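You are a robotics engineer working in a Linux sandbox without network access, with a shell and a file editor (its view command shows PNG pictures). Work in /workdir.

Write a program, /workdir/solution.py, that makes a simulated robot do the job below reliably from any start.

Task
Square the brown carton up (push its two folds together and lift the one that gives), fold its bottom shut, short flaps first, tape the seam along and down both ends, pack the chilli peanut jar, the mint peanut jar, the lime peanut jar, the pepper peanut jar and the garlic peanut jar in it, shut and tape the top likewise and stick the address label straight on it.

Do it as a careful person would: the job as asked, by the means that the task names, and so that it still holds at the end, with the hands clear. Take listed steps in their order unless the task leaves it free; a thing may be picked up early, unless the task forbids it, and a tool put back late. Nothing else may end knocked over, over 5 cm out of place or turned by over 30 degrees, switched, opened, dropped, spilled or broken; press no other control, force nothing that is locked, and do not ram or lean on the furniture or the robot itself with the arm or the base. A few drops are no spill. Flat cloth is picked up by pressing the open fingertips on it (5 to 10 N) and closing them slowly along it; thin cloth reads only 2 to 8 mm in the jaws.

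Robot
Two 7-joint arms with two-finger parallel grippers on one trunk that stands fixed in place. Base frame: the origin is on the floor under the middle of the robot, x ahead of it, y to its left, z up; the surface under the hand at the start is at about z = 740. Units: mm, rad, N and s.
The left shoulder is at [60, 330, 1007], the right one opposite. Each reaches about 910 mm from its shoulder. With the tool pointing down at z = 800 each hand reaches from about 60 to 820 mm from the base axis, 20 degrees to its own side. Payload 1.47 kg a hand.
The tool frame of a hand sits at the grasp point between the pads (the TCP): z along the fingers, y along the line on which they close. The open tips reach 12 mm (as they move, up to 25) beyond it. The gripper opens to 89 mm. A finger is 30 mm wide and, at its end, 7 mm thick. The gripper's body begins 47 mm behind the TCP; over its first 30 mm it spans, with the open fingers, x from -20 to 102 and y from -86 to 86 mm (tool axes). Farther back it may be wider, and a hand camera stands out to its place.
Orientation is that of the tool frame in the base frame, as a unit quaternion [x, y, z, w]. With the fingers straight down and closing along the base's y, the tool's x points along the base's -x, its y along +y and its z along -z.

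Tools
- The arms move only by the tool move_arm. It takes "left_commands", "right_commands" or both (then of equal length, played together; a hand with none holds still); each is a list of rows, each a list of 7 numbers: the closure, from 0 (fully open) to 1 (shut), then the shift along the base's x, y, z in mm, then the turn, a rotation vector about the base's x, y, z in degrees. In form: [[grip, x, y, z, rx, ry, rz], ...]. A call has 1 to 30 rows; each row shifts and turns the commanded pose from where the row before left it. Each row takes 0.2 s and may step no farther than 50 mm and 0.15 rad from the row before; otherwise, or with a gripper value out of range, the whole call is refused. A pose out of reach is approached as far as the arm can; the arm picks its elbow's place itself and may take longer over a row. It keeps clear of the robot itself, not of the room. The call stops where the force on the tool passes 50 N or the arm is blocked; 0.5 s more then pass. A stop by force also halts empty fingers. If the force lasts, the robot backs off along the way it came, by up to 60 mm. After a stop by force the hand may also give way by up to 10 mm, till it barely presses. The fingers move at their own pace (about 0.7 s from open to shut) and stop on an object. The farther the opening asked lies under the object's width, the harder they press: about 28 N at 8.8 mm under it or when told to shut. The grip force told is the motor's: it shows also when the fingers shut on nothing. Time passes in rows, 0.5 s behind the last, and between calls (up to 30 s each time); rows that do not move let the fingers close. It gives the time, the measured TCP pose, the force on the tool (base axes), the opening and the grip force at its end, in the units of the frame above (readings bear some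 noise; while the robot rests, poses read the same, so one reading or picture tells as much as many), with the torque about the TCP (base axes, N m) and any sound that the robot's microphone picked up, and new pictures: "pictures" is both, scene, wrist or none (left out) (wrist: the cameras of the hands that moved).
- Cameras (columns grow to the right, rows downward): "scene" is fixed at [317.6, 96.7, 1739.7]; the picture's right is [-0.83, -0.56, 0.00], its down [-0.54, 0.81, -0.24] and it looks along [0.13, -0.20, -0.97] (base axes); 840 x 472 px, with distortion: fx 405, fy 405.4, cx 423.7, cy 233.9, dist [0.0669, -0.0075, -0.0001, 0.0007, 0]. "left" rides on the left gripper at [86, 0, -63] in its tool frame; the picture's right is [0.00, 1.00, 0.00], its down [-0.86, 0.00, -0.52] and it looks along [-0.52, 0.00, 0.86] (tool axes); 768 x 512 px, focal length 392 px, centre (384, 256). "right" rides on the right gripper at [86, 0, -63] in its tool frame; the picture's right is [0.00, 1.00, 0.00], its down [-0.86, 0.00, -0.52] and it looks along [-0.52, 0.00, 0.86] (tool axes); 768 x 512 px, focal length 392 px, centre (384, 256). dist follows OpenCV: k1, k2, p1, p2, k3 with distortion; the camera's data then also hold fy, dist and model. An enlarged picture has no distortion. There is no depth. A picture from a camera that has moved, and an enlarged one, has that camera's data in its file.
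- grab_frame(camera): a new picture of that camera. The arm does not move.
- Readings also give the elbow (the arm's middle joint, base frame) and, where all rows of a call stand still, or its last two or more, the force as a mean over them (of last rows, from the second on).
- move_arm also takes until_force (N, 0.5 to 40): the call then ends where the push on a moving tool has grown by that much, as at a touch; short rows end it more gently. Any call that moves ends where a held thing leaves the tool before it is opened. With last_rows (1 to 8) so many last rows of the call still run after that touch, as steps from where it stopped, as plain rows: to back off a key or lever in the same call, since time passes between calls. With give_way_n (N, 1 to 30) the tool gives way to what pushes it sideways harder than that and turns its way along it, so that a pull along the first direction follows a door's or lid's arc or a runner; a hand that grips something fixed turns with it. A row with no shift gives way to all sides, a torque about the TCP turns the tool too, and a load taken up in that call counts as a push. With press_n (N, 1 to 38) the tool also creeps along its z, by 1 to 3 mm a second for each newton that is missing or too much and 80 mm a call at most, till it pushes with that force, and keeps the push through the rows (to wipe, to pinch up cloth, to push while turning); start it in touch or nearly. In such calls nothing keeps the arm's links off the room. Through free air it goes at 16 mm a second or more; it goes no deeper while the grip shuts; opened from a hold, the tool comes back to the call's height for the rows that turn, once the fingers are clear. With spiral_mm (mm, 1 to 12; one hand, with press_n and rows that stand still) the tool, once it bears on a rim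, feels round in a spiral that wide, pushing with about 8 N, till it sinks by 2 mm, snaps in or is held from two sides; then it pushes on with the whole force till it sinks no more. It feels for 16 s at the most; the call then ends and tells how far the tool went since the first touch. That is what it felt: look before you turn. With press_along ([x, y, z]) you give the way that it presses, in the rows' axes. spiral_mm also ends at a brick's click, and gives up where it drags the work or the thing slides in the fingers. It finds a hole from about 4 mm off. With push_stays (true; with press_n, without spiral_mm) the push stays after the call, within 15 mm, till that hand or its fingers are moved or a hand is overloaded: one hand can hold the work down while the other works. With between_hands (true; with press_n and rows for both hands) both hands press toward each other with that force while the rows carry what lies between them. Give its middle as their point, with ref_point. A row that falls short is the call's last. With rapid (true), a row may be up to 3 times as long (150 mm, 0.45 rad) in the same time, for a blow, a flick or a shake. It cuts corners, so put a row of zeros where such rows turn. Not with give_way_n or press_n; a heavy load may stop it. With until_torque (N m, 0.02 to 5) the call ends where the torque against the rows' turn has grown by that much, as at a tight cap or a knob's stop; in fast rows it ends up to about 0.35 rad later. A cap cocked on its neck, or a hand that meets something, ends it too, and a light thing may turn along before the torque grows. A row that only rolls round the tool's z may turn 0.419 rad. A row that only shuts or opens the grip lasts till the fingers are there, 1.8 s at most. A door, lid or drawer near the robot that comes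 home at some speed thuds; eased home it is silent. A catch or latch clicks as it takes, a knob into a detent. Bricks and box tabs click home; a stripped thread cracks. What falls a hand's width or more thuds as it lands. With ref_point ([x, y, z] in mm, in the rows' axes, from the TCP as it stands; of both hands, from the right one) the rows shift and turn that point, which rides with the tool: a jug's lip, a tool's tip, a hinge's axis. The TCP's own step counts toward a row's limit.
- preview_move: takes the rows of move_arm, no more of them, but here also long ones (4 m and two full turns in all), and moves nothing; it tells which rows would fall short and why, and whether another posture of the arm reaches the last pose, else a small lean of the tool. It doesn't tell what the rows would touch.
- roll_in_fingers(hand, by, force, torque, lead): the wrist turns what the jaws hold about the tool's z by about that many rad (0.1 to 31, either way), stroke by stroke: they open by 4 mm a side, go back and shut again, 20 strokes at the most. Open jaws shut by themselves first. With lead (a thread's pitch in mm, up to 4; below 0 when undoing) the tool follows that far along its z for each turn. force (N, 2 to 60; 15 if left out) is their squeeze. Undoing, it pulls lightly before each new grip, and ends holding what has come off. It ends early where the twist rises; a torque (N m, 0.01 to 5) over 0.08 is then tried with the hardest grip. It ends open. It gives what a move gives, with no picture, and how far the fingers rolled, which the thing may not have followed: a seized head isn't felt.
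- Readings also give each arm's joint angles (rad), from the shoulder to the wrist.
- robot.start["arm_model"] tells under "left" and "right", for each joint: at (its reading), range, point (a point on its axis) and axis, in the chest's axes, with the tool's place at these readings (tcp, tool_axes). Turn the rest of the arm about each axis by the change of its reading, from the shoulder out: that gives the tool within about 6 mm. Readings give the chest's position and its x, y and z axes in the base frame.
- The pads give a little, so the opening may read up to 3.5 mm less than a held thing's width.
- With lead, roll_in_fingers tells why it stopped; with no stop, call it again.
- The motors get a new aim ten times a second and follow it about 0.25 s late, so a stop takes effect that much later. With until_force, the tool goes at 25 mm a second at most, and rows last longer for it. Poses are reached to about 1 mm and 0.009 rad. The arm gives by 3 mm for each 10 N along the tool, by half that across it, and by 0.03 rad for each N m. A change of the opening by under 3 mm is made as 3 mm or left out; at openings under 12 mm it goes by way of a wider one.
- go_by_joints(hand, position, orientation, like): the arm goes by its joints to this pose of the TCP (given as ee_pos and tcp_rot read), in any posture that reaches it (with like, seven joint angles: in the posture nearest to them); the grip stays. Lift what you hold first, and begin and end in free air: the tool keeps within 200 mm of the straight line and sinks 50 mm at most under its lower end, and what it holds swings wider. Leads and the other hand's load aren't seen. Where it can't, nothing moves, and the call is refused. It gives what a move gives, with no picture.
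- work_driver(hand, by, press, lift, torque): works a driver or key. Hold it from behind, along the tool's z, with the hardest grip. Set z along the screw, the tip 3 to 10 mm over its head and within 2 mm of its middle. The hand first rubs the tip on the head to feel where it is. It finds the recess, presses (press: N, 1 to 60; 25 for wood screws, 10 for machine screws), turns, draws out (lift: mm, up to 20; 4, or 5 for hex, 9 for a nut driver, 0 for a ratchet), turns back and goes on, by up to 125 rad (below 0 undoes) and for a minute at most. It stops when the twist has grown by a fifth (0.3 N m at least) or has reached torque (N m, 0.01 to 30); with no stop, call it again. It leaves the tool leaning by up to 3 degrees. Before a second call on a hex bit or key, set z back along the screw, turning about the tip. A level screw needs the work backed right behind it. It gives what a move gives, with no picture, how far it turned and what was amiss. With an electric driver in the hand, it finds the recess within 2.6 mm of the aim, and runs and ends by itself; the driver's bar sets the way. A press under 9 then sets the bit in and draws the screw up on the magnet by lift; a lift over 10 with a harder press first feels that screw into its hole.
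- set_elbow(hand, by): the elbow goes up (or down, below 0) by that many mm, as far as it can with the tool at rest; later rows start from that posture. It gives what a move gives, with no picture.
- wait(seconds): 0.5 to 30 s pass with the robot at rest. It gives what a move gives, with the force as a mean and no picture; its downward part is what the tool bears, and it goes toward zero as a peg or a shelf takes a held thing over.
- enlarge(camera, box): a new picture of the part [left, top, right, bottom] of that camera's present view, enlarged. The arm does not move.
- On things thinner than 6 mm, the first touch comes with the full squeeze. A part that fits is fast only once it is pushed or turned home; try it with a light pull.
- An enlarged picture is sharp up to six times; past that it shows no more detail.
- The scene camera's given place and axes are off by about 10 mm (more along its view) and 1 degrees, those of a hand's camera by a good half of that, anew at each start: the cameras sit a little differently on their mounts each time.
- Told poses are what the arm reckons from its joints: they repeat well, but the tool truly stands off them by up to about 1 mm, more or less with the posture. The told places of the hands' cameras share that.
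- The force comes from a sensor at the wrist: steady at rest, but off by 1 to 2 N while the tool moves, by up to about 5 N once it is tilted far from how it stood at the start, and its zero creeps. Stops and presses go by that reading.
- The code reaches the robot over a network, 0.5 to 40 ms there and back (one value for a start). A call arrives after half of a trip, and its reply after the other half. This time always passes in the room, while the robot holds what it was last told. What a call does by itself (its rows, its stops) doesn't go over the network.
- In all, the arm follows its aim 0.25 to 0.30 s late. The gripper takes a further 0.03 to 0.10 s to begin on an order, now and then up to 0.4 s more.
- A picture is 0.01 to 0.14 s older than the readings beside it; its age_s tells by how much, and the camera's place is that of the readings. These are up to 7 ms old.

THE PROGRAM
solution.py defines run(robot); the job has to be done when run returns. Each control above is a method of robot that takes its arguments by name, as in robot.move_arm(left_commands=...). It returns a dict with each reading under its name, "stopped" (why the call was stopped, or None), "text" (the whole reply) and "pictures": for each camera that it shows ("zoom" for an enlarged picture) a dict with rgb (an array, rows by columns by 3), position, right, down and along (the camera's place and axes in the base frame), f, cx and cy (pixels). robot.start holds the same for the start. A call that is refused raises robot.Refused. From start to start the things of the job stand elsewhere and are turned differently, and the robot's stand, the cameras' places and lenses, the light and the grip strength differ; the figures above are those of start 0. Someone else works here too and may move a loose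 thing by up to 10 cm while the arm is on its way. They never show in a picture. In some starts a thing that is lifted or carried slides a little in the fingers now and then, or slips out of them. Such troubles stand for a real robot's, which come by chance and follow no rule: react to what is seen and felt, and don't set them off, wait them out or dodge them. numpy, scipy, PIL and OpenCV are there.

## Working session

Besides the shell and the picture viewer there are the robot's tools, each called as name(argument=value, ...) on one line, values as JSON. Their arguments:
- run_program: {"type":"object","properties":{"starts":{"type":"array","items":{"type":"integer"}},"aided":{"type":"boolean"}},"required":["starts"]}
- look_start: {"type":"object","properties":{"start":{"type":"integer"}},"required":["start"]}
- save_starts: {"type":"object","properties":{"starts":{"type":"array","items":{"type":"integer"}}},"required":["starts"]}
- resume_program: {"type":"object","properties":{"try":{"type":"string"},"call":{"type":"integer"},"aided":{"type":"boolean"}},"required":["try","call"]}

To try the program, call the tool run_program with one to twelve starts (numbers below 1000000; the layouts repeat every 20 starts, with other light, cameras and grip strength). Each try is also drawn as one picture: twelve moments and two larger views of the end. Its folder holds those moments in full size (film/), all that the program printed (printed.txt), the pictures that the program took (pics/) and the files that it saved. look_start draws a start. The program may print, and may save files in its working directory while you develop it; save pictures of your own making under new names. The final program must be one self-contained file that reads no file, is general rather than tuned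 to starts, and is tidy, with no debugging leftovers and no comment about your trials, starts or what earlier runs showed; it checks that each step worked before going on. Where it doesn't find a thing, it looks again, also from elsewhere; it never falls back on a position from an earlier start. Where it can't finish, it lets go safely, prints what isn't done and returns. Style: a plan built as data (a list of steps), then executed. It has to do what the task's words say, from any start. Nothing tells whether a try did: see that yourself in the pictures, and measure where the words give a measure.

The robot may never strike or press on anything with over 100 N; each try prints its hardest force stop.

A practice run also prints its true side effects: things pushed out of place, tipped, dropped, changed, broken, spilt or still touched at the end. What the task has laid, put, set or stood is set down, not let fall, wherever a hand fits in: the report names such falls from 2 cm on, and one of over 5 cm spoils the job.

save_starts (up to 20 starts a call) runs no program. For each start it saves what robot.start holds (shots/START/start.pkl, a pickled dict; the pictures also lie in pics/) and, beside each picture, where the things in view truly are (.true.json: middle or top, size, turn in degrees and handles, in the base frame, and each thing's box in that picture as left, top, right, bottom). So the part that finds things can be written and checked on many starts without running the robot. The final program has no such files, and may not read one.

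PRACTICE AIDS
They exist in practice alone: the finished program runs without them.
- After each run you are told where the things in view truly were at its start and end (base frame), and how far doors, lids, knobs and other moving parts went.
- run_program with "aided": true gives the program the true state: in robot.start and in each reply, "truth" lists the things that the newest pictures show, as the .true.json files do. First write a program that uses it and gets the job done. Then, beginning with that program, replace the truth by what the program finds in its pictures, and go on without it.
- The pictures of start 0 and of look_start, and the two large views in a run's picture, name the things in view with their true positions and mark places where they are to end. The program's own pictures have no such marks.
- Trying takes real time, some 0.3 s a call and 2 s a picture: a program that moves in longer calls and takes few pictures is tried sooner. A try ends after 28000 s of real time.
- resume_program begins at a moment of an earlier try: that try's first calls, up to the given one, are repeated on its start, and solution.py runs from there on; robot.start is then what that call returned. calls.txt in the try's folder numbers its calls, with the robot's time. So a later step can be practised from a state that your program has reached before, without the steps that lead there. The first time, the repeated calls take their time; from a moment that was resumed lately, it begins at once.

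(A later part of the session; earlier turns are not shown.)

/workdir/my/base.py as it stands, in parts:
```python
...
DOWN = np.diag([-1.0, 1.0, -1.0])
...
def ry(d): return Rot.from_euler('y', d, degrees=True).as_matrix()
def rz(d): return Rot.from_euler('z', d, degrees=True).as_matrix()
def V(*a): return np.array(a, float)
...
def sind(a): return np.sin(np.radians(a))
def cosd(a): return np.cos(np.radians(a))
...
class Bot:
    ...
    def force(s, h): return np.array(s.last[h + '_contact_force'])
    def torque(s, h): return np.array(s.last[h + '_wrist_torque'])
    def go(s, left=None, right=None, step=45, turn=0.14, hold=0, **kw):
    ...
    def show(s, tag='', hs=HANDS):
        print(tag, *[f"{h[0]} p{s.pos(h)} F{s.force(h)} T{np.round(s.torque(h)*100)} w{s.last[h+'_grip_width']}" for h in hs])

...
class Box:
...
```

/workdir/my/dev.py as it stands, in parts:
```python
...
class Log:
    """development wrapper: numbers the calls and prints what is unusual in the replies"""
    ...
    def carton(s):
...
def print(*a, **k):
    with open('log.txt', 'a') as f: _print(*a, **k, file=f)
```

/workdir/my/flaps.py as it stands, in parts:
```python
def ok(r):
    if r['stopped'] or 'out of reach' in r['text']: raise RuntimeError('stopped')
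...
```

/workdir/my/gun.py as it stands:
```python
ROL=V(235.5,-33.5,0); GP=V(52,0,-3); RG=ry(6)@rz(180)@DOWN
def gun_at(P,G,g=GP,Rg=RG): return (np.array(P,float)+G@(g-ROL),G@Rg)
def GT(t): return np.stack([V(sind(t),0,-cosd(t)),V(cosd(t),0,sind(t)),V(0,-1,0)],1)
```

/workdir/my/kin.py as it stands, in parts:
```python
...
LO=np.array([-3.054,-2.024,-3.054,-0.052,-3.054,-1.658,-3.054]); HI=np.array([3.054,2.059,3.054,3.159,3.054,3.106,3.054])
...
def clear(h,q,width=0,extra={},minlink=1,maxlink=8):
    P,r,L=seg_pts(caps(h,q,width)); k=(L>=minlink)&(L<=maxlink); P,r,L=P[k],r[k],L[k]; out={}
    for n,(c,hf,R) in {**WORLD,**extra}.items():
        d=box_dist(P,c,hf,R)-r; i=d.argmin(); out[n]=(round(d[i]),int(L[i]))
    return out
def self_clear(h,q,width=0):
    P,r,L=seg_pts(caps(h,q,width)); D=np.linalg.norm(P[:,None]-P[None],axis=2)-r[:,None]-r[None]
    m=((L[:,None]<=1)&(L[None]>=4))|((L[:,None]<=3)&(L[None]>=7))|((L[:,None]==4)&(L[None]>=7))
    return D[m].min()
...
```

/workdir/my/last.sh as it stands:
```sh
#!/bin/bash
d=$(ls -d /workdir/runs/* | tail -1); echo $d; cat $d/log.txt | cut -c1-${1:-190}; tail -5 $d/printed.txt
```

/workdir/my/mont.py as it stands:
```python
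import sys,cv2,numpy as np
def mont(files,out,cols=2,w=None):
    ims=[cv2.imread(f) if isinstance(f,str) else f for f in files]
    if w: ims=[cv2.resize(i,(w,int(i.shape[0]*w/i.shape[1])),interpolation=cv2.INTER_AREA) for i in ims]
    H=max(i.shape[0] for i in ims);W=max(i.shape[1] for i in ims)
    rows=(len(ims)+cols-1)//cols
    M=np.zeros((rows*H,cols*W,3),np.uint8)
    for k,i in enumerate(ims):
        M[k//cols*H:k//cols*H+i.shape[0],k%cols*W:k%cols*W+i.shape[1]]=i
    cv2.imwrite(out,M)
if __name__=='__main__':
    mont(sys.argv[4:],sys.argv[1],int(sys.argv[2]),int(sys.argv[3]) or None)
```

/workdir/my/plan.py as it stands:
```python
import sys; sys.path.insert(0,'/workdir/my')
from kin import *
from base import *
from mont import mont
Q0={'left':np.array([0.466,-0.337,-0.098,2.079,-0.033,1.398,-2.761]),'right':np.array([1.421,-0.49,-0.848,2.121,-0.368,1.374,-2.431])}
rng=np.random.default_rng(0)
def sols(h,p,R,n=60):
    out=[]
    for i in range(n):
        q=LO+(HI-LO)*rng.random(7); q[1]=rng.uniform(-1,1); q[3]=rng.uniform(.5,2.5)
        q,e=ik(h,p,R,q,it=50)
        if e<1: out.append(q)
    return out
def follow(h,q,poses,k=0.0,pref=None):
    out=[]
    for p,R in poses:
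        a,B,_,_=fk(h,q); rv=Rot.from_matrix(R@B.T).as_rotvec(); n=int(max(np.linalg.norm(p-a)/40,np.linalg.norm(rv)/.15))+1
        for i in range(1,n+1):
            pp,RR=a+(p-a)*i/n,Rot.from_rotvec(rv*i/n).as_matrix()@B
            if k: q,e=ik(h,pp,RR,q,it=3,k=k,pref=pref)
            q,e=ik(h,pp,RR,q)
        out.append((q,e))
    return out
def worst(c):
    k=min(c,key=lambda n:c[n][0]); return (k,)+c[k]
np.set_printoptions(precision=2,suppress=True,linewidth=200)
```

```bash
cd /workdir; my/last.sh 300 | sed 's/carton.*| gun/gun/'
```

```text
/workdir/runs/032_start15
80 r p[ 463.5 -552.3  846.6] F[-0.3  0.4 -3. ] T[-21.   5.  -1.] w21.9
   gun [512.0, -535.0, 827.0] yaw 0.0 tilt 25 h [[427.0, -552.0, 866.0]]
100 r p[ 463.1 -552.3  865.7] F[-0.3  0.2 -3.4] T[-20.  17.  -2.] w21.9
   gun [512.0, -535.0, 841.0] yaw 0.0 tilt 31 h [[432.0, -553.0, 890.0]]
130 r p[ 462.8 -552.2  896.1] F[ 0.2  0.2 -3.6] T[-17.  11.  -1.] w21.9
   gun [511.0, -535.0, 862.0] yaw 0.0 tilt 43 h [[443.0, -552.0, 926.0]]
170 r p[ 463.2 -552.3  936.2] F[ 0.2  0.3 -4.4] T[-14.  30.  -1.] w21.9
   gun [511.0, -535.0, 901.0] yaw 0.0 tilt 44 h [[444.0, -552.0, 966.0]]
up r p[ 525.  -385.2 1158. ] F[ 1.4  0.6 -2.2] T[-51.   5.  22.] w21.9
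   gun [554.0, -343.0, 1124.0] yaw 77.0 tilt 127 h [[523.0, -417.0, 1175.0]]
at far l p[ 398.1 -106.7  963.1] F[1.  0.6 9.1] T[7. 4. 3.] w44.4 r p[ 692.   -33.6 1032.6] F[ 1.2  0.9 -2.1] T[-47. -13.  20.] w21.9
   gun [683.0, -1.0, 981.0] yaw 124.0 tilt 130 h [[706.0, -61.0, 1051.0]]
   gun [683.0, -1.0, 981.0] yaw 124.0 tilt 130 h [[706.0, -61.0, 1051.0]]
```

```bash
cd /workdir; tail -3 runs/032_start15/calls.txt; cat > my/gfit.py <<'EOF'
import sys,json,glob; sys.path.insert(0,'/workdir/my')
from base import *
d=sorted(glob.glob('/workdir/runs/*'))[-1] if len(sys.argv)<2 else glob.glob('/workdir/runs/'+sys.argv[1]+'*')[0]
for l in open(d+'/states.jsonl'):
    s=json.loads(l)
    if 'right_ee_pos' in s: p=V(*s['right_ee_pos']); R=Rot.from_quat(s['right_tcp_rot']).as_matrix()
    for t in s.get('truth',[]):
        if t['name']=='red tape gun' and s['call']=='grab_frame':
            h=R.T@(V(*t['handles'][0])-p); c=R.T@(V(*t['centre'])-p); v=c-h
            al=np.degrees(np.arctan2(v[2],v[0])); Rg=ry(-al)@rz(180)@DOWN
            print(s['n'],'alpha %.1f'%al,'g',-Rg@h,'twist %.1f'%(np.degrees(np.arctan2((Rg@v)[1],(Rg@v)[0])-np.arctan2(17,94))),'yaw',t['yaw'],'tilt',t['tilt'])
EOF
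python3 my/gfit.py
```

```text
97 150.4 s move_arm
98 150.4 s grab_frame
99 150.5 s grab_frame
2 alpha 19.1 g [41.3 -0.4 -2.4] twist -0.1 yaw 0.0 tilt 25
4 alpha 25.7 g [39.2  0.6 -4.5] twist 0.5 yaw 0.0 tilt 31
6 alpha 37.5 g [34.9 -0.3 -8.2] twist -0.1 yaw 0.0 tilt 43
8 alpha 37.9 g [34.5 -0.3 -8. ] twist -0.0 yaw 0.0 tilt 44
10 alpha 37.5 g [35.1 -0.  -8.7] twist -0.3 yaw 77.0 tilt 127
12 alpha 37.0 g [34.8 -0.3 -8.5] twist -0.2 yaw 124.0 tilt 130
13 alpha 37.0 g [34.8 -0.3 -8.5] twist -0.2 yaw 124.0 tilt 130
```

```bash
cd /workdir; sed -i 's/^ROL=.*/ROL=V(235.5,-33.5,0); GP=V(34.8,0,-8.5); RG=ry(-37)@rz(180)@DOWN/' my/gun.py
cat my/flaps.py my/gun.py - <<'EOF' | my/mk.sh 032_start15 97
def run(robot):
    robot=Log(robot)
    b = Bot(robot)
    b.grip={'left':0.505,'right':1}
    def look(c='scene'): robot.grab_frame(camera=c); robot.carton()
    K=Box((455.5,-95,933.5),14)
    def G(x,z,t,y=0): return gun_at(K.c+K.R@V(x,y,z),K.R@GT(t))
    try:
        ok(b.go(right=[G(160,-40,-5,20),G(145,-60,-8)],step=15,turn=0.08,hold=2)); b.show('at far'); look(); f0=b.force('right')
        b.go(right=[G(120,-60,-8)],step=3,until_force=1.5); b.show('touch')
        p=K.R.T@(b.cmd['right'][0]-G(0,-60,-8)[0]); x=p[0]-3; print(p)
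        ok(b.go(right=[G(x,-60,-8)],step=3,hold=2)); b.show('pressed'); print(b.force('right')-f0)
        for z in (-40,-20,-5):
            ok(b.go(right=[G(x,z,-8)],step=6,hold=1)); b.show(z); print(b.force('right')-f0)
        look()
        ok(b.go(right=[G(x-10+10*cosd(a),3+10*sind(a),-8+a/9) for a in (0,30,60,90)],step=4,hold=1)); b.show('corner'); print(b.force('right')-f0)
        for x in (100,80,60,40):
            ok(b.go(right=[G(x,13,2)],step=8,hold=1)); b.show(x); print(b.force('right')-f0)
        look(); look('right')
    except RuntimeError: b.show('STOP'); look()
EOF
```

```text
call 13: pair 41.0 links (5, 8) row 2
dry ok 15 calls 20 s {'left': array([ 0.7,  0.2,  0.2,  1.8, -0. ,  1.1, -2.1]), 'right': array([-0. ,  0.1,  0.2,  1.7,  0.9,  1.5,  1.3])}
```

resume_program(try="032_start15", call=97, aided=true)

```text
start 15: the program ran to its end; ended at 171 s after 15 calls; force stops 0; side effects: carton back bottom is still touched; carton front bottom is still touched; tape gun is still touched; picture: runs/033_start15/film.png
truly, at the start (base frame, mm): brown carton middle [475.0, -125.0, 742.0], turned -90.0 degrees; chilli peanut jar middle [373.0, 166.0, 788.0], turned -99.0 degrees; brown carton inside top [430.0, -125.0, 838.0], turned -90.0 degrees; mint peanut jar middle [419.0, 74.0, 788.0], turned -90.0 degrees; lime peanut jar middle [465.0, 166.0, 788.0], turned -81.0 degrees; pepper peanut jar middle [511.0, 74.0, 788.0], turned -99.0 degrees; garlic peanut jar middle [557.0, 166.0, 788.0], turned -90.0 degrees; address label middle [669.0, 85.0, 815.0], turned -90.0 degrees; brown carton left bottom flap middle [380.0, -105.0, 749.0], turned to 0.0 degrees (shut 90.0, open 0.0); brown carton front bottom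 flap middle [376.0, -125.0, 742.0], turned to 0.0 degrees (shut 90.0, open 0.0); brown carton left wall middle [475.0, -105.0, 749.0], turned to 2.0 degrees (shut 90.0, open 0.0); jar board middle [465.0, 120.0, 745.0], turned -90.0 degrees; brown carton back bottom flap middle [376.0, -315.0, 752.0], turned to 0.0 degrees (shut 90.0, open 0.0); brown carton back wall middle [475.0, -315.0, 752.0], turned to 178.0 degrees (shut 90.0, open 0.0); brown carton left top flap middle [570.0, -105.0, 749.0], turned to 0.0 degrees (shut 90.0, open 0.0); brown carton front top flap middle [574.0, -125.0, 742.0], turned to 0.0 degrees (shut 90.0, open 0.0)
truly, at the end (base frame, mm): brown carton middle [365.0, -21.0, 886.0], turned -168.0 degrees; chilli peanut jar middle [373.0, 166.0, 788.0], turned -99.0 degrees; brown carton inside top [386.0, -115.0, 931.0], turned -168.0 degrees; mint peanut jar middle [419.0, 74.0, 788.0], turned -90.0 degrees; lime peanut jar middle [465.0, 166.0, 788.0], turned -81.0 degrees; pepper peanut jar middle [511.0, 74.0, 788.0], turned -99.0 degrees; garlic peanut jar middle [557.0, 166.0, 788.0], turned -90.0 degrees; address label middle [669.0, 85.0, 815.0], turned -90.0 degrees; brown carton front bottom flap middle [375.0, -68.0, 938.0], turned to 89.0 degrees (shut 90.0, open 0.0); brown carton back bottom flap middle [396.0, -163.0, 939.0], turned to 87.5 degrees (shut 90.0, open 0.0); brown carton left bottom flap middle [453.0, -101.0, 933.0], turned to 89.7 degrees (shut 90.0, open 0.0); red tape gun middle [542.0, -74.0, 1093.0], turned 10.0 degrees; brown carton right bottom flap middle [318.0, -130.0, 933.0], turned to 89.7 degrees (shut 90.0, open 0.0); brown carton back wall middle [406.0, -210.0, 886.0], turned to 90.1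 degrees (shut 90.0, open 0.0); brown carton left wall middle [500.0, -91.0, 886.0], turned to 89.9 degrees (shut 90.0, open 0.0); brown carton right wall middle [271.0, -140.0, 886.0], turned to 90.0 degrees (shut 90.0, open 0.0)
truly, parts that move: brown carton left bottom flap turns from 90 (shut) to 0 (open) degrees: 0 at the start, 0 to 89.8 on the way, 89.7 at the end; brown carton front bottom flap turns from 90 (shut) to 0 (open) degrees: 0 at the start, 0 to 90 on the way, 89 at the end; brown carton left wall turns from 90 (shut) to 0 (open) degrees: 2 at the start, 2 to 90 on the way, 89.9 at the end; brown carton back bottom flap turns from 90 (shut) to 0 (open) degrees: 0 at the start, 0 to 88.5 on the way, 87.5 at the end; brown carton back wall turns from 90 (shut) to 0 (open) degrees: 178 at the start, 90 to 178 on the way, 90.1 at the end; brown carton left top flap turns from 90 (shut) to 0 (open) degrees: 0 at the start, 0 to 0 on the way, 0 at the end; brown carton front top flap turns from 90 (shut) to 0 (open) degrees: 0 at the start, 0 to 0 on the way, 0 at the end; brown carton right bottom flap turns from 90 (shut) to 0 (open) degrees: 89.8 at the start, 89.6 to 89.8 on the way, 89.7 at the end
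```

```bash
cd /workdir; my/last.sh 300; d=$(ls -d runs/* | tail -1); python3 my/mont.py my/a.png 2 780 $(ls $d/pics/*.png | tail -4)
```

```text
/workdir/runs/033_start15
at far l p[ 398.1 -106.7  963.1] F[0.7 0.6 9.3] T[10.  2.  2.] w44.4 r p[ 653.6  -37.3 1068.8] F[ 0.6  0.7 -3. ] T[-16.   5.  10.] w21.9
   carton [436.0, 0.0, 886.0] yaw -166.0 tilt 90 inside [459.0, -94.0, 931.0] yaw -166.0  Bb=88 Fb=90 Lb=90 Rb=90 Rt=0 Bw=92 Rw=88 | gun [664.0, -43.0, 1008.0] yaw -166.0 tilt 90 h [[661.0, -44.0, 1103.0]]
   [3 move_arm] stopped in row 7 (right hand): the force on the tool changed by as much as was asked; the commanded pose now lies on the row's line, as far along as the tool got
touch l p[ 398.2 -107.8  966.7] F[-0.6  1.2  4.6] T[2. 2. 2.] w44.1 r p[ 639.9  -40.6 1068.4] F[ 1.1  0.7 -2.8] T[-16.   1.  13.] w21.9
[131.   -0.3   0.8]
pressed l p[ 398.2 -107.8  966.8] F[-0.4  1.1  4.7] T[-1.  5.  3.] w44.1 r p[ 638.   -41.1 1067.9] F[ 3.2  1.  -3.2] T[ -7. -41.  10.] w21.9
[ 2.6  0.3 -0.2]
-40 l p[ 398.1 -107.8  966.8] F[-0.6  0.9  4.7] T[1. 4. 4.] w44.1 r p[ 638.1  -41.6 1087.9] F[ 3.   1.1 -2.7] T[ -7. -33.  11.] w21.9
[2.4 0.4 0.3]
-20 l p[ 398.1 -107.9  966.9] F[-0.7  0.7  4.5] T[4. 1. 3.] w44.1 r p[ 637.7  -40.9 1107.6] F[ 3.   1.1 -3. ] T[-11. -34.  11.] w21.9
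[2.4 0.4 0. ]
-5 l p[ 398.1 -107.9  966.9] F[-0.5  0.8  4.7] T[1. 4. 4.] w44.1 r p[ 638.   -41.6 1122.7] F[ 2.8  0.8 -3.4] T[ -3. -34.   9.] w21.9
[ 2.2  0.1 -0.4]
   carton [436.0, -1.0, 886.0] yaw -166.0 tilt 90 inside [459.0, -95.0, 931.0] yaw -166.0  Bb=86 Fb=87 Lb=90 Rb=90 Rt=0 Bw=92 Rw=88 | gun [649.0, -47.0, 1062.0] yaw -170.0 tilt 90 h [[645.0, -49.0, 1157.0]]
corner l p[ 397.6 -108.5  966.7] F[-1.3 -0.1  4.8] T[0. 3. 4.] w43.5 r p[ 594.9  -52.5 1148.7] F[ 4.1  1.  -2.1] T[ -5. -48.  13.] w21.9
[3.5 0.3 0.9]
   [10 move_arm] heard: rip
100 l p[ 396.5 -109.1  966.3] F[-2.2 -0.8  4.1] T[-3.  4.  3.] w44.1 r p[ 577.7  -56.3 1150.8] F[ 5.7  2.1 -0.2] T[  8. -87.  13.] w22.5
[5.1 1.4 2.8]
80 l p[ 396.8 -108.7  965.8] F[-2.  -0.5  3.8] T[-3.  4.  2.] w43.5 r p[ 558.6  -61.1 1150.5] F[ 5.7  2.  -0.8] T[  8. -78.  14.] w22.5
[5.1 1.3 2.2]
60 l p[ 396.9 -108.3  965.6] F[-2.  -0.7  3.5] T[-1.  1.  2.] w43.5 r p[ 538.8  -66.4 1150.9] F[ 5.3  1.7 -0.6] T[  2. -75.  18.] w22.5
[4.7 1.  2.4]
40 l p[ 397.5 -107.8  964.9] F[-1.8 -0.7  3.2] T[1. 3. 2.] w43.5 r p[ 518.8  -71.1 1150.7] F[5.1 1.3 0.1] T[ -3. -66.  14.] w22.5
[4.5 0.6 3.1]
   carton [365.0, -21.0, 886.0] yaw -168.0 tilt 90 inside [386.0, -115.0, 931.0] yaw -168.0  Bb=88 Fb=89 Lb=90 Rb=90 Bw=90 Lw=90 Rw=90 | gun [542.0, -74.0, 1093.0] yaw 10.0 tilt 90 h [[519.0, -80.0, 1185.0]]
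   carton [365.0, -21.0, 886.0] yaw -168.0 tilt 90 inside [386.0, -115.0, 931.0] yaw -168.0  Bb=88 Fb=89 Lb=90 Rb=90 Bw=90 Lw=90 Rw=90 | gun [542.0, -74.0, 1093.0] yaw 10.0 tilt 90 h [[519.0, -80.0, 1185.0]]
```

View /workdir/my/a.png

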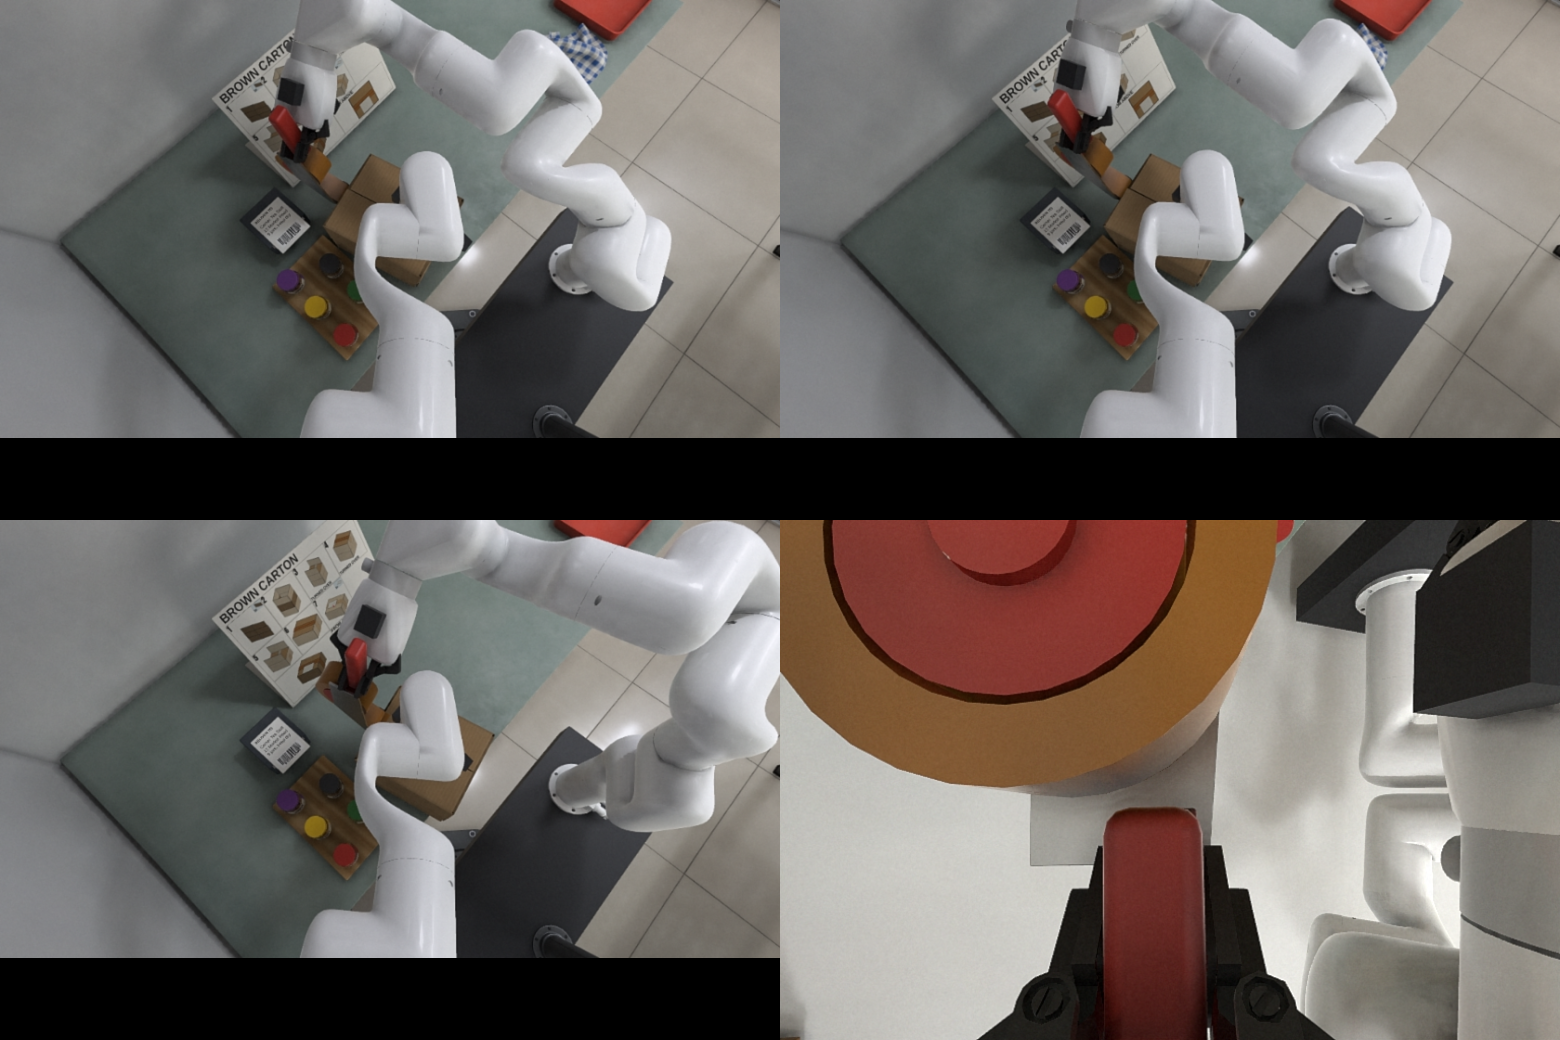

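```bash
cd /workdir; cat my/flaps.py my/gun.py - <<'EOF' | my/mk.sh 033_start15 98
def run(robot):
    robot=Log(robot)
    b = Bot(robot)
    b.grip={'left':0.505,'right':1}
    def look(c='scene'): robot.grab_frame(camera=c); robot.carton()
    K=Box((455.5,-95,933.5),14)
    def G(x,z,t,y=0): return gun_at(K.c+K.R@V(x,y,z),K.R@GT(t))
    def sh(tag): print(tag,'F',K.R.T@(b.force('right')-f0),'T',np.round(100*K.R.T@(b.torque('right')-t0)),'w',b.last['right_grip_width'],'left',b.force('left'))
    try:
        ok(b.go(right=[G(140,-65,0)],left=[(b.cmd['left'][0]+V(0,0,-6),None)],step=5,hold=2)); f0=b.force('right'); t0=b.torque('right'); sh('at')
        for x in (128,126,124.5):
            ok(b.go(right=[G(x,-65,0)],step=3,hold=2)); sh(x)
        for z in (-55,-45,-30,-15,-2):
            ok(b.go(right=[G(x,z,0)],step=4,hold=0)); sh(z)
        look(); robot.enlarge(camera='scene',box=[280,100,480,260])
        for a in (22,45,67,90):
            ok(b.go(right=[G(117+np.interp(a,[0,45,90],[8,5,0])*1.0-0*a,3+np.interp(a,[0,45,90],[0,7,9]),-a/6)],step=4,turn=0.03)); sh(a)
        for x in (105,90,70,50,30):
            ok(b.go(right=[G(x,11,-20)],step=6)); sh(x)
        look(); robot.enlarge(camera='scene',box=[280,100,480,260]); look('left')
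    except RuntimeError: b.show('STOP'); look()
EOF
```

```text
call 14: right stretched 0.39 row 2 [ 639.  -40. 1135.]
call 15: right UNREACHABLE -17.22 row 2 [ 649.  -38. 1131.] q[-0.1  1.1  1.1  0.4  0.   1.8  2.1]; right jump -0.8 row 0; right stretched 0.43 row 2 [ 649.  -38. 1131.]
call 16: right UNREACHABLE -103.41 row 0 [ 651.  -38. 1126.] q[-0.2  1.1  1.6  0.4 -0.4  1.8  2.2]; right stretched 0.43 row 1 [ 652.  -37. 1122.]; right jump -1.2 row 1
call 17: right UNREACHABLE -36.07 row 1 [ 643.  -40. 1122.] q[-0.1  1.1  0.9  0.4  0.2  1.8  2.1]; right stretched 0.43 row 2 [ 638.  -41. 1122.]
call 18: right UNREACHABLE -11.09 row 1 [ 628.  -43. 1122.] q[-0.2  1.1  1.2  0.6  0.   1.8  2.1]; right stretched 0.42 row 2 [ 623.  -44. 1122.]
call 19: right stretched 0.73 row 0 [ 614.  -47. 1122.]
dry ok 23 calls 23 s {'left': array([ 0.5,  0.3,  0.5,  1.8, -0.1,  1.1, -2.1]), 'right': array([-0.2,  0.6,  0.6,  1.1,  0.6,  1.7,  1.8])}
```

resume_program(try="033_start15", call=98, aided=true)

```text
start 15: the program ran to its end; ended at 172 s after 16 calls; force stops 0; side effects: carton back bottom is still touched; carton front bottom is still touched; tape gun is still touched; picture: runs/034_start15/film.png
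truly, at the start (base frame, mm): brown carton middle [475.0, -125.0, 742.0], turned -90.0 degrees; chilli peanut jar middle [373.0, 166.0, 788.0], turned -99.0 degrees; brown carton inside top [430.0, -125.0, 838.0], turned -90.0 degrees; mint peanut jar middle [419.0, 74.0, 788.0], turned -90.0 degrees; lime peanut jar middle [465.0, 166.0, 788.0], turned -81.0 degrees; pepper peanut jar middle [511.0, 74.0, 788.0], turned -99.0 degrees; garlic peanut jar middle [557.0, 166.0, 788.0], turned -90.0 degrees; address label middle [669.0, 85.0, 815.0], turned -90.0 degrees; brown carton left bottom flap middle [380.0, -105.0, 749.0], turned to 0.0 degrees (shut 90.0, open 0.0); brown carton front bottom flap middle [376.0, -125.0, 742.0], turned to 0.0 degrees (shut 90.0, open 0.0); brown carton left wall middle [475.0, -105.0, 749.0], turned to 2.0 degrees (shut 90.0, open 0.0); jar board middle [465.0, 120.0, 745.0], turned -90.0 degrees; brown carton back bottom flap middle [376.0, -315.0, 752.0], turned to 0.0 degrees (shut 90.0, open 0.0); brown carton back wall middle [475.0, -315.0, 752.0], turned to 178.0 degrees (shut 90.0, open 0.0); brown carton left top flap middle [570.0, -105.0, 749.0], turned to 0.0 degrees (shut 90.0, open 0.0); brown carton front top flap middle [574.0, -125.0, 742.0], turned to 0.0 degrees (shut 90.0, open 0.0)
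truly, at the end (base frame, mm): brown carton middle [438.0, -6.0, 886.0], turned -166.0 degrees; chilli peanut jar middle [373.0, 166.0, 788.0], turned -99.0 degrees; brown carton inside top [460.0, -100.0, 931.0], turned -166.0 degrees; mint peanut jar middle [419.0, 74.0, 788.0], turned -90.0 degrees; lime peanut jar middle [465.0, 166.0, 788.0], turned -81.0 degrees; pepper peanut jar middle [511.0, 74.0, 788.0], turned -99.0 degrees; garlic peanut jar middle [557.0, 166.0, 788.0], turned -90.0 degrees; address label middle [669.0, 85.0, 815.0], turned -90.0 degrees; brown carton right bottom flap middle [391.0, -119.0, 933.0], turned to 90.0 degrees (shut 90.0, open 0.0); brown carton front bottom flap middle [449.0, -53.0, 937.0], turned to 90.2 degrees (shut 90.0, open 0.0); brown carton back bottom flap middle [465.0, -149.0, 937.0], turned to 90.2 degrees (shut 90.0, open 0.0); red tape gun middle [650.0, -51.0, 1074.0], turned -157.0 degrees; brown carton right wall middle [344.0, -128.0, 886.0], turned to 88.0 degrees (shut 90.0, open 0.0); brown carton left bottom flap middle [524.0, -83.0, 933.0], turned to 90.0 degrees (shut 90.0, open 0.0); brown carton back wall middle [477.0, -196.0, 886.0], turned to 92.0 degrees (shut 90.0, open 0.0); brown carton right top flap middle [344.0, -128.0, 791.0], turned to 0.3 degrees (shut 90.0, open 0.0)
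truly, parts that move: brown carton left bottom flap turns from 90 (shut) to 0 (open) degrees: 0 at the start, 0 to 90 on the way, 90 at the end; brown carton front bottom flap turns from 90 (shut) to 0 (open) degrees: 0 at the start, 0 to 90.2 on the way, 90.2 at the end; brown carton left wall turns from 90 (shut) to 0 (open) degrees: 2 at the start, 2 to 2 on the way, 2 at the end; brown carton back bottom flap turns from 90 (shut) to 0 (open) degrees: 0 at the start, 0 to 90.2 on the way, 90.2 at the end; brown carton back wall turns from 90 (shut) to 0 (open) degrees: 178 at the start, 92 to 178 on the way, 92 at the end; brown carton left top flap turns from 90 (shut) to 0 (open) degrees: 0 at the start, 0 to 0 on the way, 0 at the end; brown carton front top flap turns from 90 (shut) to 0 (open) degrees: 0 at the start, 0 to 0 on the way, 0 at the end; brown carton right bottom flap turns from 90 (shut) to 0 (open) degrees: 89.8 at the start, 89.8 to 90 on the way, 90 at the end
```

```bash
cd /workdir; my/last.sh 300; d=$(ls -d runs/* | tail -1); python3 my/mont.py my/a.png 2 700 $(ls $d/pics/*zoom.png $d/pics/*left.png| tail -4)
```

```text
/workdir/runs/034_start15
at F [0. 0. 0.] T [0. 0. 0.] w 21.9 left [ 0.9  2.1 15.2]
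128 F [ 2.1 -0.4  0.3] T [  1. -51.  -2.] w 21.9 left [ 0.7  2.  14.8]
126 F [ 2.5 -0.4  0.1] T [  1. -56.  -1.] w 21.9 left [ 0.9  1.9 14.9]
124.5 F [ 3.2 -0.5 -0.3] T [  2. -72.  -2.] w 21.9 left [ 0.7  2.3 14.8]
-55 F [ 3.3 -0.5 -0.5] T [  3. -76.  -2.] w 21.9 left [ 0.6  2.  14.8]
-45 F [ 2.9 -0.6  0.1] T [ -1. -64.   0.] w 21.9 left [ 0.8  1.7 14.7]
-30 F [ 3.  -0.4  0.1] T [ -1. -67.   0.] w 21.9 left [ 0.6  1.8 14.6]
-15 F [ 3.3 -0.6 -0.1] T [ -5. -70.   1.] w 21.9 left [ 0.3  1.9 15. ]
-2 F [ 2.9 -0.6  0.1] T [ -3. -61.   0.] w 21.9 left [ 0.7  1.7 14.9]
   carton [437.0, -5.0, 886.0] yaw -166.0 tilt 90 inside [460.0, -100.0, 931.0] yaw -166.0  Bb=90 Fb=90 Lb=90 Rb=90 Rt=0 Bw=92 Rw=88 | gun [629.0, -55.0, 1070.0] yaw -24.0 tilt 89 h [[609.0, -58.0, 1163.0]]
22 F [ 3.5 -0.5  0.8] T [ -3. -77.  -1.] w 21.9 left [ 0.8  1.3 14.5]
   [13 move_arm] heard: rip
45 F [ 2.9 -0.6  3. ] T [-10. -53.   2.] w 21.9 left [ 0.3  1.8 15.3]
67 F [ 4.4 -0.4  5.9] T [  3. -63.  -3.] w 21.9 left [ 1.2  0.6 13.8]
   [15 move_arm] right hand out of reach, approached as far as the arm can: row 1 (row 1: the arm is stretched; short by 4.0 mm and 0.017 rad)
STOP l p[ 399.1 -108.   960.5] F[ 0.9  0.9 14.4] T[11.  4.  2.] w45.6 r p[ 639.8  -41.2 1138.5] F[5.4 1.5 2.9] T[ -4. -47.  12.] w21.9
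   carton [438.0, -6.0, 886.0] yaw -166.0 tilt 90 inside [460.0, -100.0, 931.0] yaw -166.0  Bb=90 Fb=90 Lb=90 Rb=90 Rt=0 Bw=92 Rw=88 | gun [650.0, -51.0, 1074.0] yaw -157.0 tilt 89 h [[647.0, -49.0, 1169.0]]ls: cannot access 'runs/034_start15/pics/*left.png': No such file or directory
```

View /workdir/my/a.png

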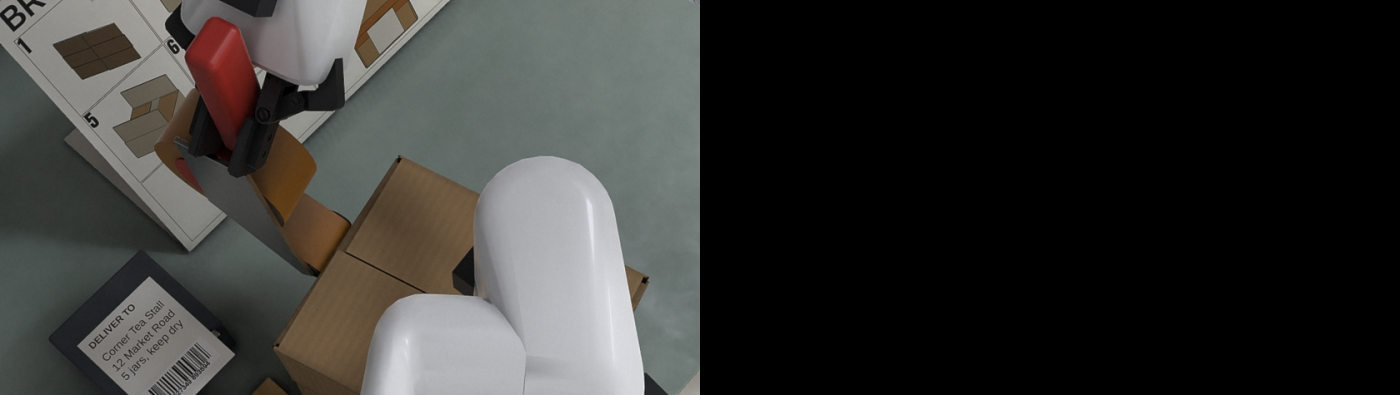

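```bash
cd /workdir; cat my/flaps.py my/gun.py - <<'EOF' | my/mk.sh 034_start15 99
def run(robot):
    robot=Log(robot)
    b = Bot(robot)
    b.grip={'left':0.505,'right':1}
    def look(c='scene'): robot.grab_frame(camera=c); robot.carton()
    K=Box((457,-100,933.5),14)
    def G(x,z,t,y=0): return gun_at(K.c+K.R@V(x,y,z),K.R@GT(t))
    def sh(tag): print(tag,'F',K.R.T@(b.force('right')-f0),'T',np.round(100*K.R.T@(b.torque('right')-t0)),'w',b.last['right_grip_width'],'left',b.force('left'))
    try:
        t=-22
        ok(b.go(right=[G(140,-75,t)],step=10,turn=0.06,hold=2)); f0=b.force('right'); t0=b.torque('right'); sh('at')
        z=-75
        for x in (128,125,122,119,116):
            ok(b.go(right=[G(x,z,t)],step=3,hold=1)); sh(x)
            z+=10; ok(b.go(right=[G(x,z,t)],step=3,hold=0)); sh(z)
            if b.last['right_grip_width']>23.5: break
        ok(b.go(right=[G(x,z+15,t)],step=3,hold=0)); sh(z)
        look(); robot.enlarge(camera='scene',box=[280,100,480,260])
    except RuntimeError: b.show('STOP'); look()
EOF
```

```text
call 1: right stretched 0.45 row 5 [ 670.  -36. 1044.]; right UNREACHABLE -89.65 row 6 [ 678.  -35. 1040.] q[-0.1  1.2  1.5  0.5 -0.3  1.7  2. ]; right jump -1.1 row 5
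call 2: right UNREACHABLE -46.03 row 0 [ 691.  -33. 1032.] q[0.  1.1 0.6 0.5 0.5 1.7 1.9]; right stretched 0.45 row 0 [ 691.  -33. 1032.]
call 3: right UNREACHABLE -39.22 row 3 [ 682.  -35. 1042.] q[-0.   1.1  0.7  0.5  0.4  1.8  1.9]; right stretched 0.45 row 0 [ 682.  -35. 1035.]
call 4: right UNREACHABLE -37.67 row 0 [ 681.  -35. 1042.] q[-0.   1.1  0.7  0.5  0.4  1.8  2. ]; right stretched 0.45 row 0 [ 681.  -35. 1042.]
call 5: right UNREACHABLE -38.82 row 3 [ 679.  -36. 1052.] q[-0.   1.1  0.8  0.5  0.3  1.8  2. ]; right stretched 0.45 row 0 [ 679.  -36. 1045.]
call 6: right UNREACHABLE -37.28 row 0 [ 678.  -36. 1052.] q[-0.   1.1  0.8  0.5  0.3  1.8  2. ]; right stretched 0.45 row 0 [ 678.  -36. 1052.]
call 7: right UNREACHABLE -38.61 row 3 [ 676.  -37. 1062.] q[-0.1  1.1  0.9  0.5  0.2  1.8  2. ]; right stretched 0.45 row 0 [ 676.  -37. 1055.]
call 8: right UNREACHABLE -35.54 row 1 [ 673.  -37. 1062.] q[-0.1  1.1  0.9  0.5  0.2  1.8  2. ]; right stretched 0.45 row 0 [ 673.  -37. 1062.]
call 9: right UNREACHABLE -38.59 row 3 [ 673.  -37. 1072.] q[-0.1  1.1  0.9  0.5  0.1  1.8  2. ]; right stretched 0.45 row 0 [ 673.  -37. 1065.]
call 10: right UNREACHABLE -37.16 row 0 [ 672.  -38. 1072.] q[-0.1  1.1  0.9  0.5  0.1  1.8  2. ]; right stretched 0.45 row 0 [ 672.  -38. 1072.]
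call 11: right UNREACHABLE -38.76 row 3 [ 671.  -38. 1082.] q[-0.1  1.1  1.   0.5  0.1  1.8  2.1]; right stretched 0.45 row 0 [ 671.  -38. 1075.]
call 12: right UNREACHABLE -44.21 row 4 [ 671.  -38. 1097.] q[-0.1  1.1  0.9  0.5  0.2  1.8  2.1]; right stretched 0.45 row 0 [ 671.  -38. 1085.]
dry ok 14 calls 16 s {'left': array([ 0.7,  0.3,  0.2,  1.8, -0. ,  1.1, -2.1]), 'right': array([-0.1,  1.1,  0.9,  0.5,  0.2,  1.8,  2.1])}
```

```bash
cd /workdir; sed -i 's/t=-22/t=-4/' solution.py; python3 my/fake.py 034_start15 99
```

```text
dry ok 14 calls 15 s {'left': array([ 0.7,  0.3,  0.2,  1.8, -0. ,  1.1, -2.1]), 'right': array([-0. ,  0.5,  0.3,  1.1,  0.8,  1.6,  1.5])}
```

resume_program(try="034_start15", call=99, aided=true)

```text
start 15: the program ran to its end; ended at 173 s after 14 calls; force stops 0; side effects: carton back bottom is still touched; carton front bottom is still touched; tape gun is still touched; picture: runs/035_start15/film.png
truly, at the start (base frame, mm): brown carton middle [475.0, -125.0, 742.0], turned -90.0 degrees; chilli peanut jar middle [373.0, 166.0, 788.0], turned -99.0 degrees; brown carton inside top [430.0, -125.0, 838.0], turned -90.0 degrees; mint peanut jar middle [419.0, 74.0, 788.0], turned -90.0 degrees; lime peanut jar middle [465.0, 166.0, 788.0], turned -81.0 degrees; pepper peanut jar middle [511.0, 74.0, 788.0], turned -99.0 degrees; garlic peanut jar middle [557.0, 166.0, 788.0], turned -90.0 degrees; address label middle [669.0, 85.0, 815.0], turned -90.0 degrees; brown carton left bottom flap middle [380.0, -105.0, 749.0], turned to 0.0 degrees (shut 90.0, open 0.0); brown carton front bottom flap middle [376.0, -125.0, 742.0], turned to 0.0 degrees (shut 90.0, open 0.0); brown carton left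 wall middle [475.0, -105.0, 749.0], turned to 2.0 degrees (shut 90.0, open 0.0); jar board middle [465.0, 120.0, 745.0], turned -90.0 degrees; brown carton back bottom flap middle [376.0, -315.0, 752.0], turned to 0.0 degrees (shut 90.0, open 0.0); brown carton back wall middle [475.0, -315.0, 752.0], turned to 178.0 degrees (shut 90.0, open 0.0); brown carton left top flap middle [570.0, -105.0, 749.0], turned to 0.0 degrees (shut 90.0, open 0.0); brown carton front top flap middle [574.0, -125.0, 742.0], turned to 0.0 degrees (shut 90.0, open 0.0)
truly, at the end (base frame, mm): brown carton middle [436.0, -6.0, 887.0], turned -166.0 degrees; chilli peanut jar middle [373.0, 166.0, 788.0], turned -99.0 degrees; brown carton inside top [459.0, -100.0, 932.0], turned -166.0 degrees; mint peanut jar middle [419.0, 74.0, 788.0], turned -90.0 degrees; lime peanut jar middle [465.0, 166.0, 788.0], turned -81.0 degrees; pepper peanut jar middle [511.0, 74.0, 788.0], turned -99.0 degrees; garlic peanut jar middle [557.0, 166.0, 788.0], turned -90.0 degrees; address label middle [669.0, 85.0, 815.0], turned -90.0 degrees; brown carton right bottom flap middle [389.0, -118.0, 933.0], turned to 90.0 degrees (shut 90.0, open 0.0); brown carton front bottom flap middle [447.0, -53.0, 938.0], turned to 90.2 degrees (shut 90.0, open 0.0); brown carton back bottom flap middle [464.0, -149.0, 937.0], turned to 90.2 degrees (shut 90.0, open 0.0); red tape gun middle [634.0, -57.0, 1062.0], turned -161.0 degrees; brown carton right wall middle [342.0, -128.0, 886.0], turned to 88.0 degrees (shut 90.0, open 0.0); brown carton left bottom flap middle [522.0, -83.0, 934.0], turned to 90.0 degrees (shut 90.0, open 0.0); brown carton back wall middle [476.0, -196.0, 887.0], turned to 92.0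 degrees (shut 90.0, open 0.0); brown carton right top flap middle [343.0, -128.0, 791.0], turned to 0.3 degrees (shut 90.0, open 0.0)
truly, parts that move: brown carton left bottom flap turns from 90 (shut) to 0 (open) degrees: 0 at the start, 0 to 90 on the way, 90 at the end; brown carton front bottom flap turns from 90 (shut) to 0 (open) degrees: 0 at the start, 0 to 90.2 on the way, 90.2 at the end; brown carton left wall turns from 90 (shut) to 0 (open) degrees: 2 at the start, 2 to 2 on the way, 2 at the end; brown carton back bottom flap turns from 90 (shut) to 0 (open) degrees: 0 at the start, 0 to 90.2 on the way, 90.2 at the end; brown carton back wall turns from 90 (shut) to 0 (open) degrees: 178 at the start, 92 to 178 on the way, 92 at the end; brown carton left top flap turns from 90 (shut) to 0 (open) degrees: 0 at the start, 0 to 0 on the way, 0 at the end; brown carton front top flap turns from 90 (shut) to 0 (open) degrees: 0 at the start, 0 to 0 on the way, 0 at the end; brown carton right bottom flap turns from 90 (shut) to 0 (open) degrees: 89.8 at the start, 89.8 to 90 on the way, 90 at the end
```

```bash
cd /workdir; my/last.sh 300
```

```text
/workdir/runs/035_start15
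at F [0. 0. 0.] T [0. 0. 0.] w 21.9 left [ 0.7  1.4 14. ]
128 F [2.  0.  0.3] T [ -3. -28.   1.] w 21.9 left [ 0.7  1.4 14. ]
-65 F [ 1.4 -0.   0.1] T [ -0. -30.  -4.] w 21.9 left [ 0.9  1.2 14. ]
125 F [ 2.6 -0.2  0. ] T [  4. -49.  -2.] w 21.9 left [ 0.7  1.3 14.1]
-55 F [ 2.6 -0.1  0. ] T [ -4. -55.  -5.] w 21.9 left [ 0.6  1.7 14.2]
122 F [ 4.   0.  -0.2] T [  0. -77.  -4.] w 21.9 left [ 0.4  1.6 14.2]
   [7 move_arm] heard: rip
-45 F [ 4.1 -0.4  0. ] T [ -8. -77.  -2.] w 21.9 left [ 0.2  1.6 14.4]
119 F [ 5.7 -0.2  0.5] T [   1. -102.   -3.] w 21.9 left [-0.1  1.6 14.5]
-35 F [ 5.1 -0.7 -0.1] T [ -9. -99.  -2.] w 21.9 left [-0.5  1.6 14.4]
116 F [ 6.3 -0.2  0.2] T [  -1. -119.   -4.] w 22.5 left [-0.9  1.4 14.6]
   [11 move_arm] heard: rip
-25 F [ 5.9 -0.3 -0.6] T [  -3. -115.   -2.] w 22.5 left [-1.5  1.4 14.9]
   [12 move_arm] heard: rip
-25 F [ 5.6 -0.4 -0.5] T [  -5. -105.    1.] w 22.5 left [-1.5  1.4 14.9]
   carton [436.0, -6.0, 887.0] yaw -166.0 tilt 90 inside [459.0, -100.0, 932.0] yaw -166.0  Bb=90 Fb=90 Lb=90 Rb=90 Rt=0 Bw=92 Rw=88 | gun [634.0, -57.0, 1062.0] yaw -160.0 tilt 90 h [[619.0, -61.0, 1156.0]]
```

```bash
cd /workdir; cat > my/t2.py <<'EOF'
import sys; sys.path.insert(0,'/workdir/my')
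from plan import *
exec(open('/workdir/my/gun.py').read())
def test(c,yaw,Rg=RG,g=GP,v=False):
    K=Box(c,yaw); H=V(411,-552,769); P0=H+ROL; I=np.eye(3)
    G=lambda x,z,t,y=0: gun_at(K.c+K.R@V(x,y,z),K.R@GT(t),g,Rg)
    pre=[(V(450,-450,1000),rz(-a)@DOWN) for a in (90,180)]
    ps=[gun_at(P0+V(-30,30,100),I,g,Rg),G(30,40,20,-150),G(100,35,10,-30),G(145,20,2),G(140,-70,-3),G(125,5,-3),G(0,17,10),G(-125,17,30),G(-131,-5,52),G(-131,-70,52),G(-135,-70,33),G(-170,20,20)]
    out=follow('right',Q0['right'],pre+ps,k=0.05)[len(pre):]
    if v:
        for (q,e),(p,R) in zip(out,ps): print('  ',np.round(p),q,round(e),'self',round(self_clear('right',q)),worst(clear('right',q,22,maxlink=7)))
    Q=np.array([q for q,e in out])
    return f"e{max(e for q,e in out):4.0f} j4 {Q[:,3].min():.2f}-{Q[:,3].max():.2f} lim {np.minimum(Q-LO,HI-Q).min():.2f} self {min(self_clear('right',q) for q in Q):3.0f}"
if __name__=='__main__':
  for cx,cy,yaw in ((470,-120,20),(450,-130,30),(480,-130,30),(450,-150,45),(480,-150,45),(440,-160,60),(470,-160,60),(440,-220,60),(430,-220,75),(430,-260,90)):
    print(cx,cy,yaw,test((cx,cy,933.5),yaw),'|',test((cx,cy,838),yaw))
EOF
python3 my/t2.py
```

```text
470 -120 20 e   0 j4 0.75-3.13 lim 0.03 self  20 | e   0 j4 1.12-3.12 lim 0.04 self -41
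450 -130 30 e   0 j4 0.65-2.90 lim 0.26 self  58 | e   0 j4 1.08-3.01 lim 0.15 self  50
480 -130 30 e 113 j4 0.43-2.87 lim 0.29 self  83 | e   0 j4 0.77-2.94 lim 0.22 self  71
450 -150 45 e 108 j4 0.42-2.87 lim 0.29 self  80 | e   0 j4 0.79-2.87 lim 0.29 self  83
480 -150 45 e  62 j4 0.41-2.87 lim 0.29 self  77 | e  15 j4 0.43-2.87 lim 0.29 self  83
440 -160 60 e  39 j4 0.42-2.87 lim 0.29 self  59 | e   0 j4 0.65-2.87 lim 0.29 self  80
470 -160 60 e  86 j4 0.41-2.87 lim 0.29 self  78 | e  69 j4 0.42-2.87 lim 0.29 self  80
440 -220 60 e 115 j4 0.42-2.87 lim 0.29 self  73 | e   0 j4 0.51-2.87 lim 0.29 self  74
430 -220 75 e  89 j4 0.28-2.87 lim 0.29 self  63 | e  41 j4 0.53-2.87 lim 0.29 self  73
430 -260 90 e 148 j4 0.40-2.87 lim 0.23 self  30 | e 137 j4 0.53-2.87 lim 0.08 self   4
```

```bash
cd /workdir; python3 - <<'EOF'
import sys; sys.path.insert(0,'/workdir/my')
from t2 import *
for cx,cy,yaw in ((540,-135,-30),(560,-120,-20),(540,-140,-40),(520,-140,-45),(560,-150,-45),(500,-140,-60),(540,-140,-60),(520,-120,-90),(430,-140,30),(420,-140,35)):
    print(cx,cy,yaw,test((cx,cy,933.5),yaw),'|',test((cx,cy,838),yaw))
test((540,-140,838),-40,v=True)
EOF
grep -l "robot's body" runs/*/log.txt runs/*/printed.txt; grep -h -A1 "robot's body" runs/*/log.txt | cut -c1-250 | head -4
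```

```text
540 -135 -30 e   0 j4 1.56-2.87 lim 0.29 self   3 | e   0 j4 1.73-2.87 lim 0.28 self  40
560 -120 -20 e   0 j4 1.23-3.02 lim 0.14 self  33 | e   0 j4 1.44-2.87 lim 0.12 self   8
540 -140 -40 e   0 j4 1.74-2.87 lim 0.29 self  29 | e   0 j4 1.90-2.87 lim 0.29 self  22
520 -140 -45 e   0 j4 1.90-2.87 lim 0.29 self  52 | e   0 j4 2.05-2.87 lim 0.29 self  25
560 -150 -45 e   0 j4 1.74-2.87 lim 0.29 self  53 | e   0 j4 1.90-2.87 lim 0.29 self  36
500 -140 -60 e   0 j4 2.18-2.87 lim 0.20 self  89 | e   0 j4 2.29-2.94 lim 0.10 self  42
540 -140 -60 e   0 j4 2.05-2.87 lim 0.25 self  89 | e   0 j4 2.20-2.87 lim 0.17 self  57
520 -120 -90 e  16 j4 1.11-2.87 lim 0.00 self  88 | e 153 j4 0.49-2.87 lim 0.07 self  57
430 -140 30 e   0 j4 0.92-2.90 lim 0.26 self  40 | e   0 j4 1.24-3.02 lim 0.14 self  31
420 -140 35 e   0 j4 0.90-2.87 lim 0.29 self  49 | e   0 j4 1.23-2.91 lim 0.25 self  46
   [ 416. -522.  860.] [ 0.5  -0.45 -1.1   2.87  0.41 -0.05 -1.08] 0 self 93 ('table', 149, 7)
   [ 444. -244. 1078.] [-0.05 -0.84  0.11  2.75  1.09  0.61  1.42] 0 self 86 ('trunk', 217, 1)
   [ 601. -220. 1076.] [ 0.02 -0.17  0.06  2.21  1.14  0.59  1.44] 0 self 86 ('trunk', 217, 1)
   [ 677. -244. 1060.] [-0.03  0.12  0.    1.91  1.1   0.76  1.52] 0 self 87 ('leaflet', 180, 7)
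   [ 686. -252.  967.] [-0.07  0.29  0.03  1.91  1.25  0.76  1.35] 0 self 86 ('leaflet', 133, 7)
   [ 675. -242. 1042.] [-0.06  0.16  0.02  1.9   1.12  0.81  1.54] 0 self 87 ('leaflet', 170, 7)
   [ 544. -132. 1058.] [ 0.15 -0.29  0.2   2.38  1.24  0.37  1.51] 0 self 87 ('trunk', 217, 1)
   [ 395.   -7. 1046.] [ 0.05 -0.6   0.99  2.63  1.3  -0.07  1.85] 0 self 56 ('trunk', 217, 1)
   [340.  39. 983.] [-0.38 -0.6   1.81  2.56  1.49 -0.53  1.8 ] 0 self 45 ('jars', 147, 7)
   [340.  39. 918.] [-0.57 -0.75  2.04  2.66  1.17 -0.54  2.32] 0 self 34 ('jars', 88, 7)
   [380.   5. 955.] [-0.25 -0.14  1.46  2.75  0.93 -0.67  2.19] 0 self 22 ('jars', 132, 7)
   [ 387.   -0. 1058.] [ 0.8  -0.31  0.3   2.35  2.1  -0.37  0.94] 0 self 84 ('trunk', 217, 1)
runs/018_start15/log.txt
   [36 move_arm] right hand out of reach, approached as far as the arm can: row 3 (row 3: the arm would meet the robot's body; short by 5.0 mm and 0.0 rad)
455 r p[ 302.2 -104.8  888.8] F[ 1.3 -0.2  4.8] T[-19. -71.  19.] w21.9
   [37 move_arm] right hand out of reach, approached as far as the arm can: row 1 (row 1: the arm would meet the robot's body; short by 7.0 mm and 0.0 rad)
435 r p[ 302.2 -104.8  888.8] F[ 1.5 -0.1  4.7] T[-19. -71.  19.] w21.9
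```

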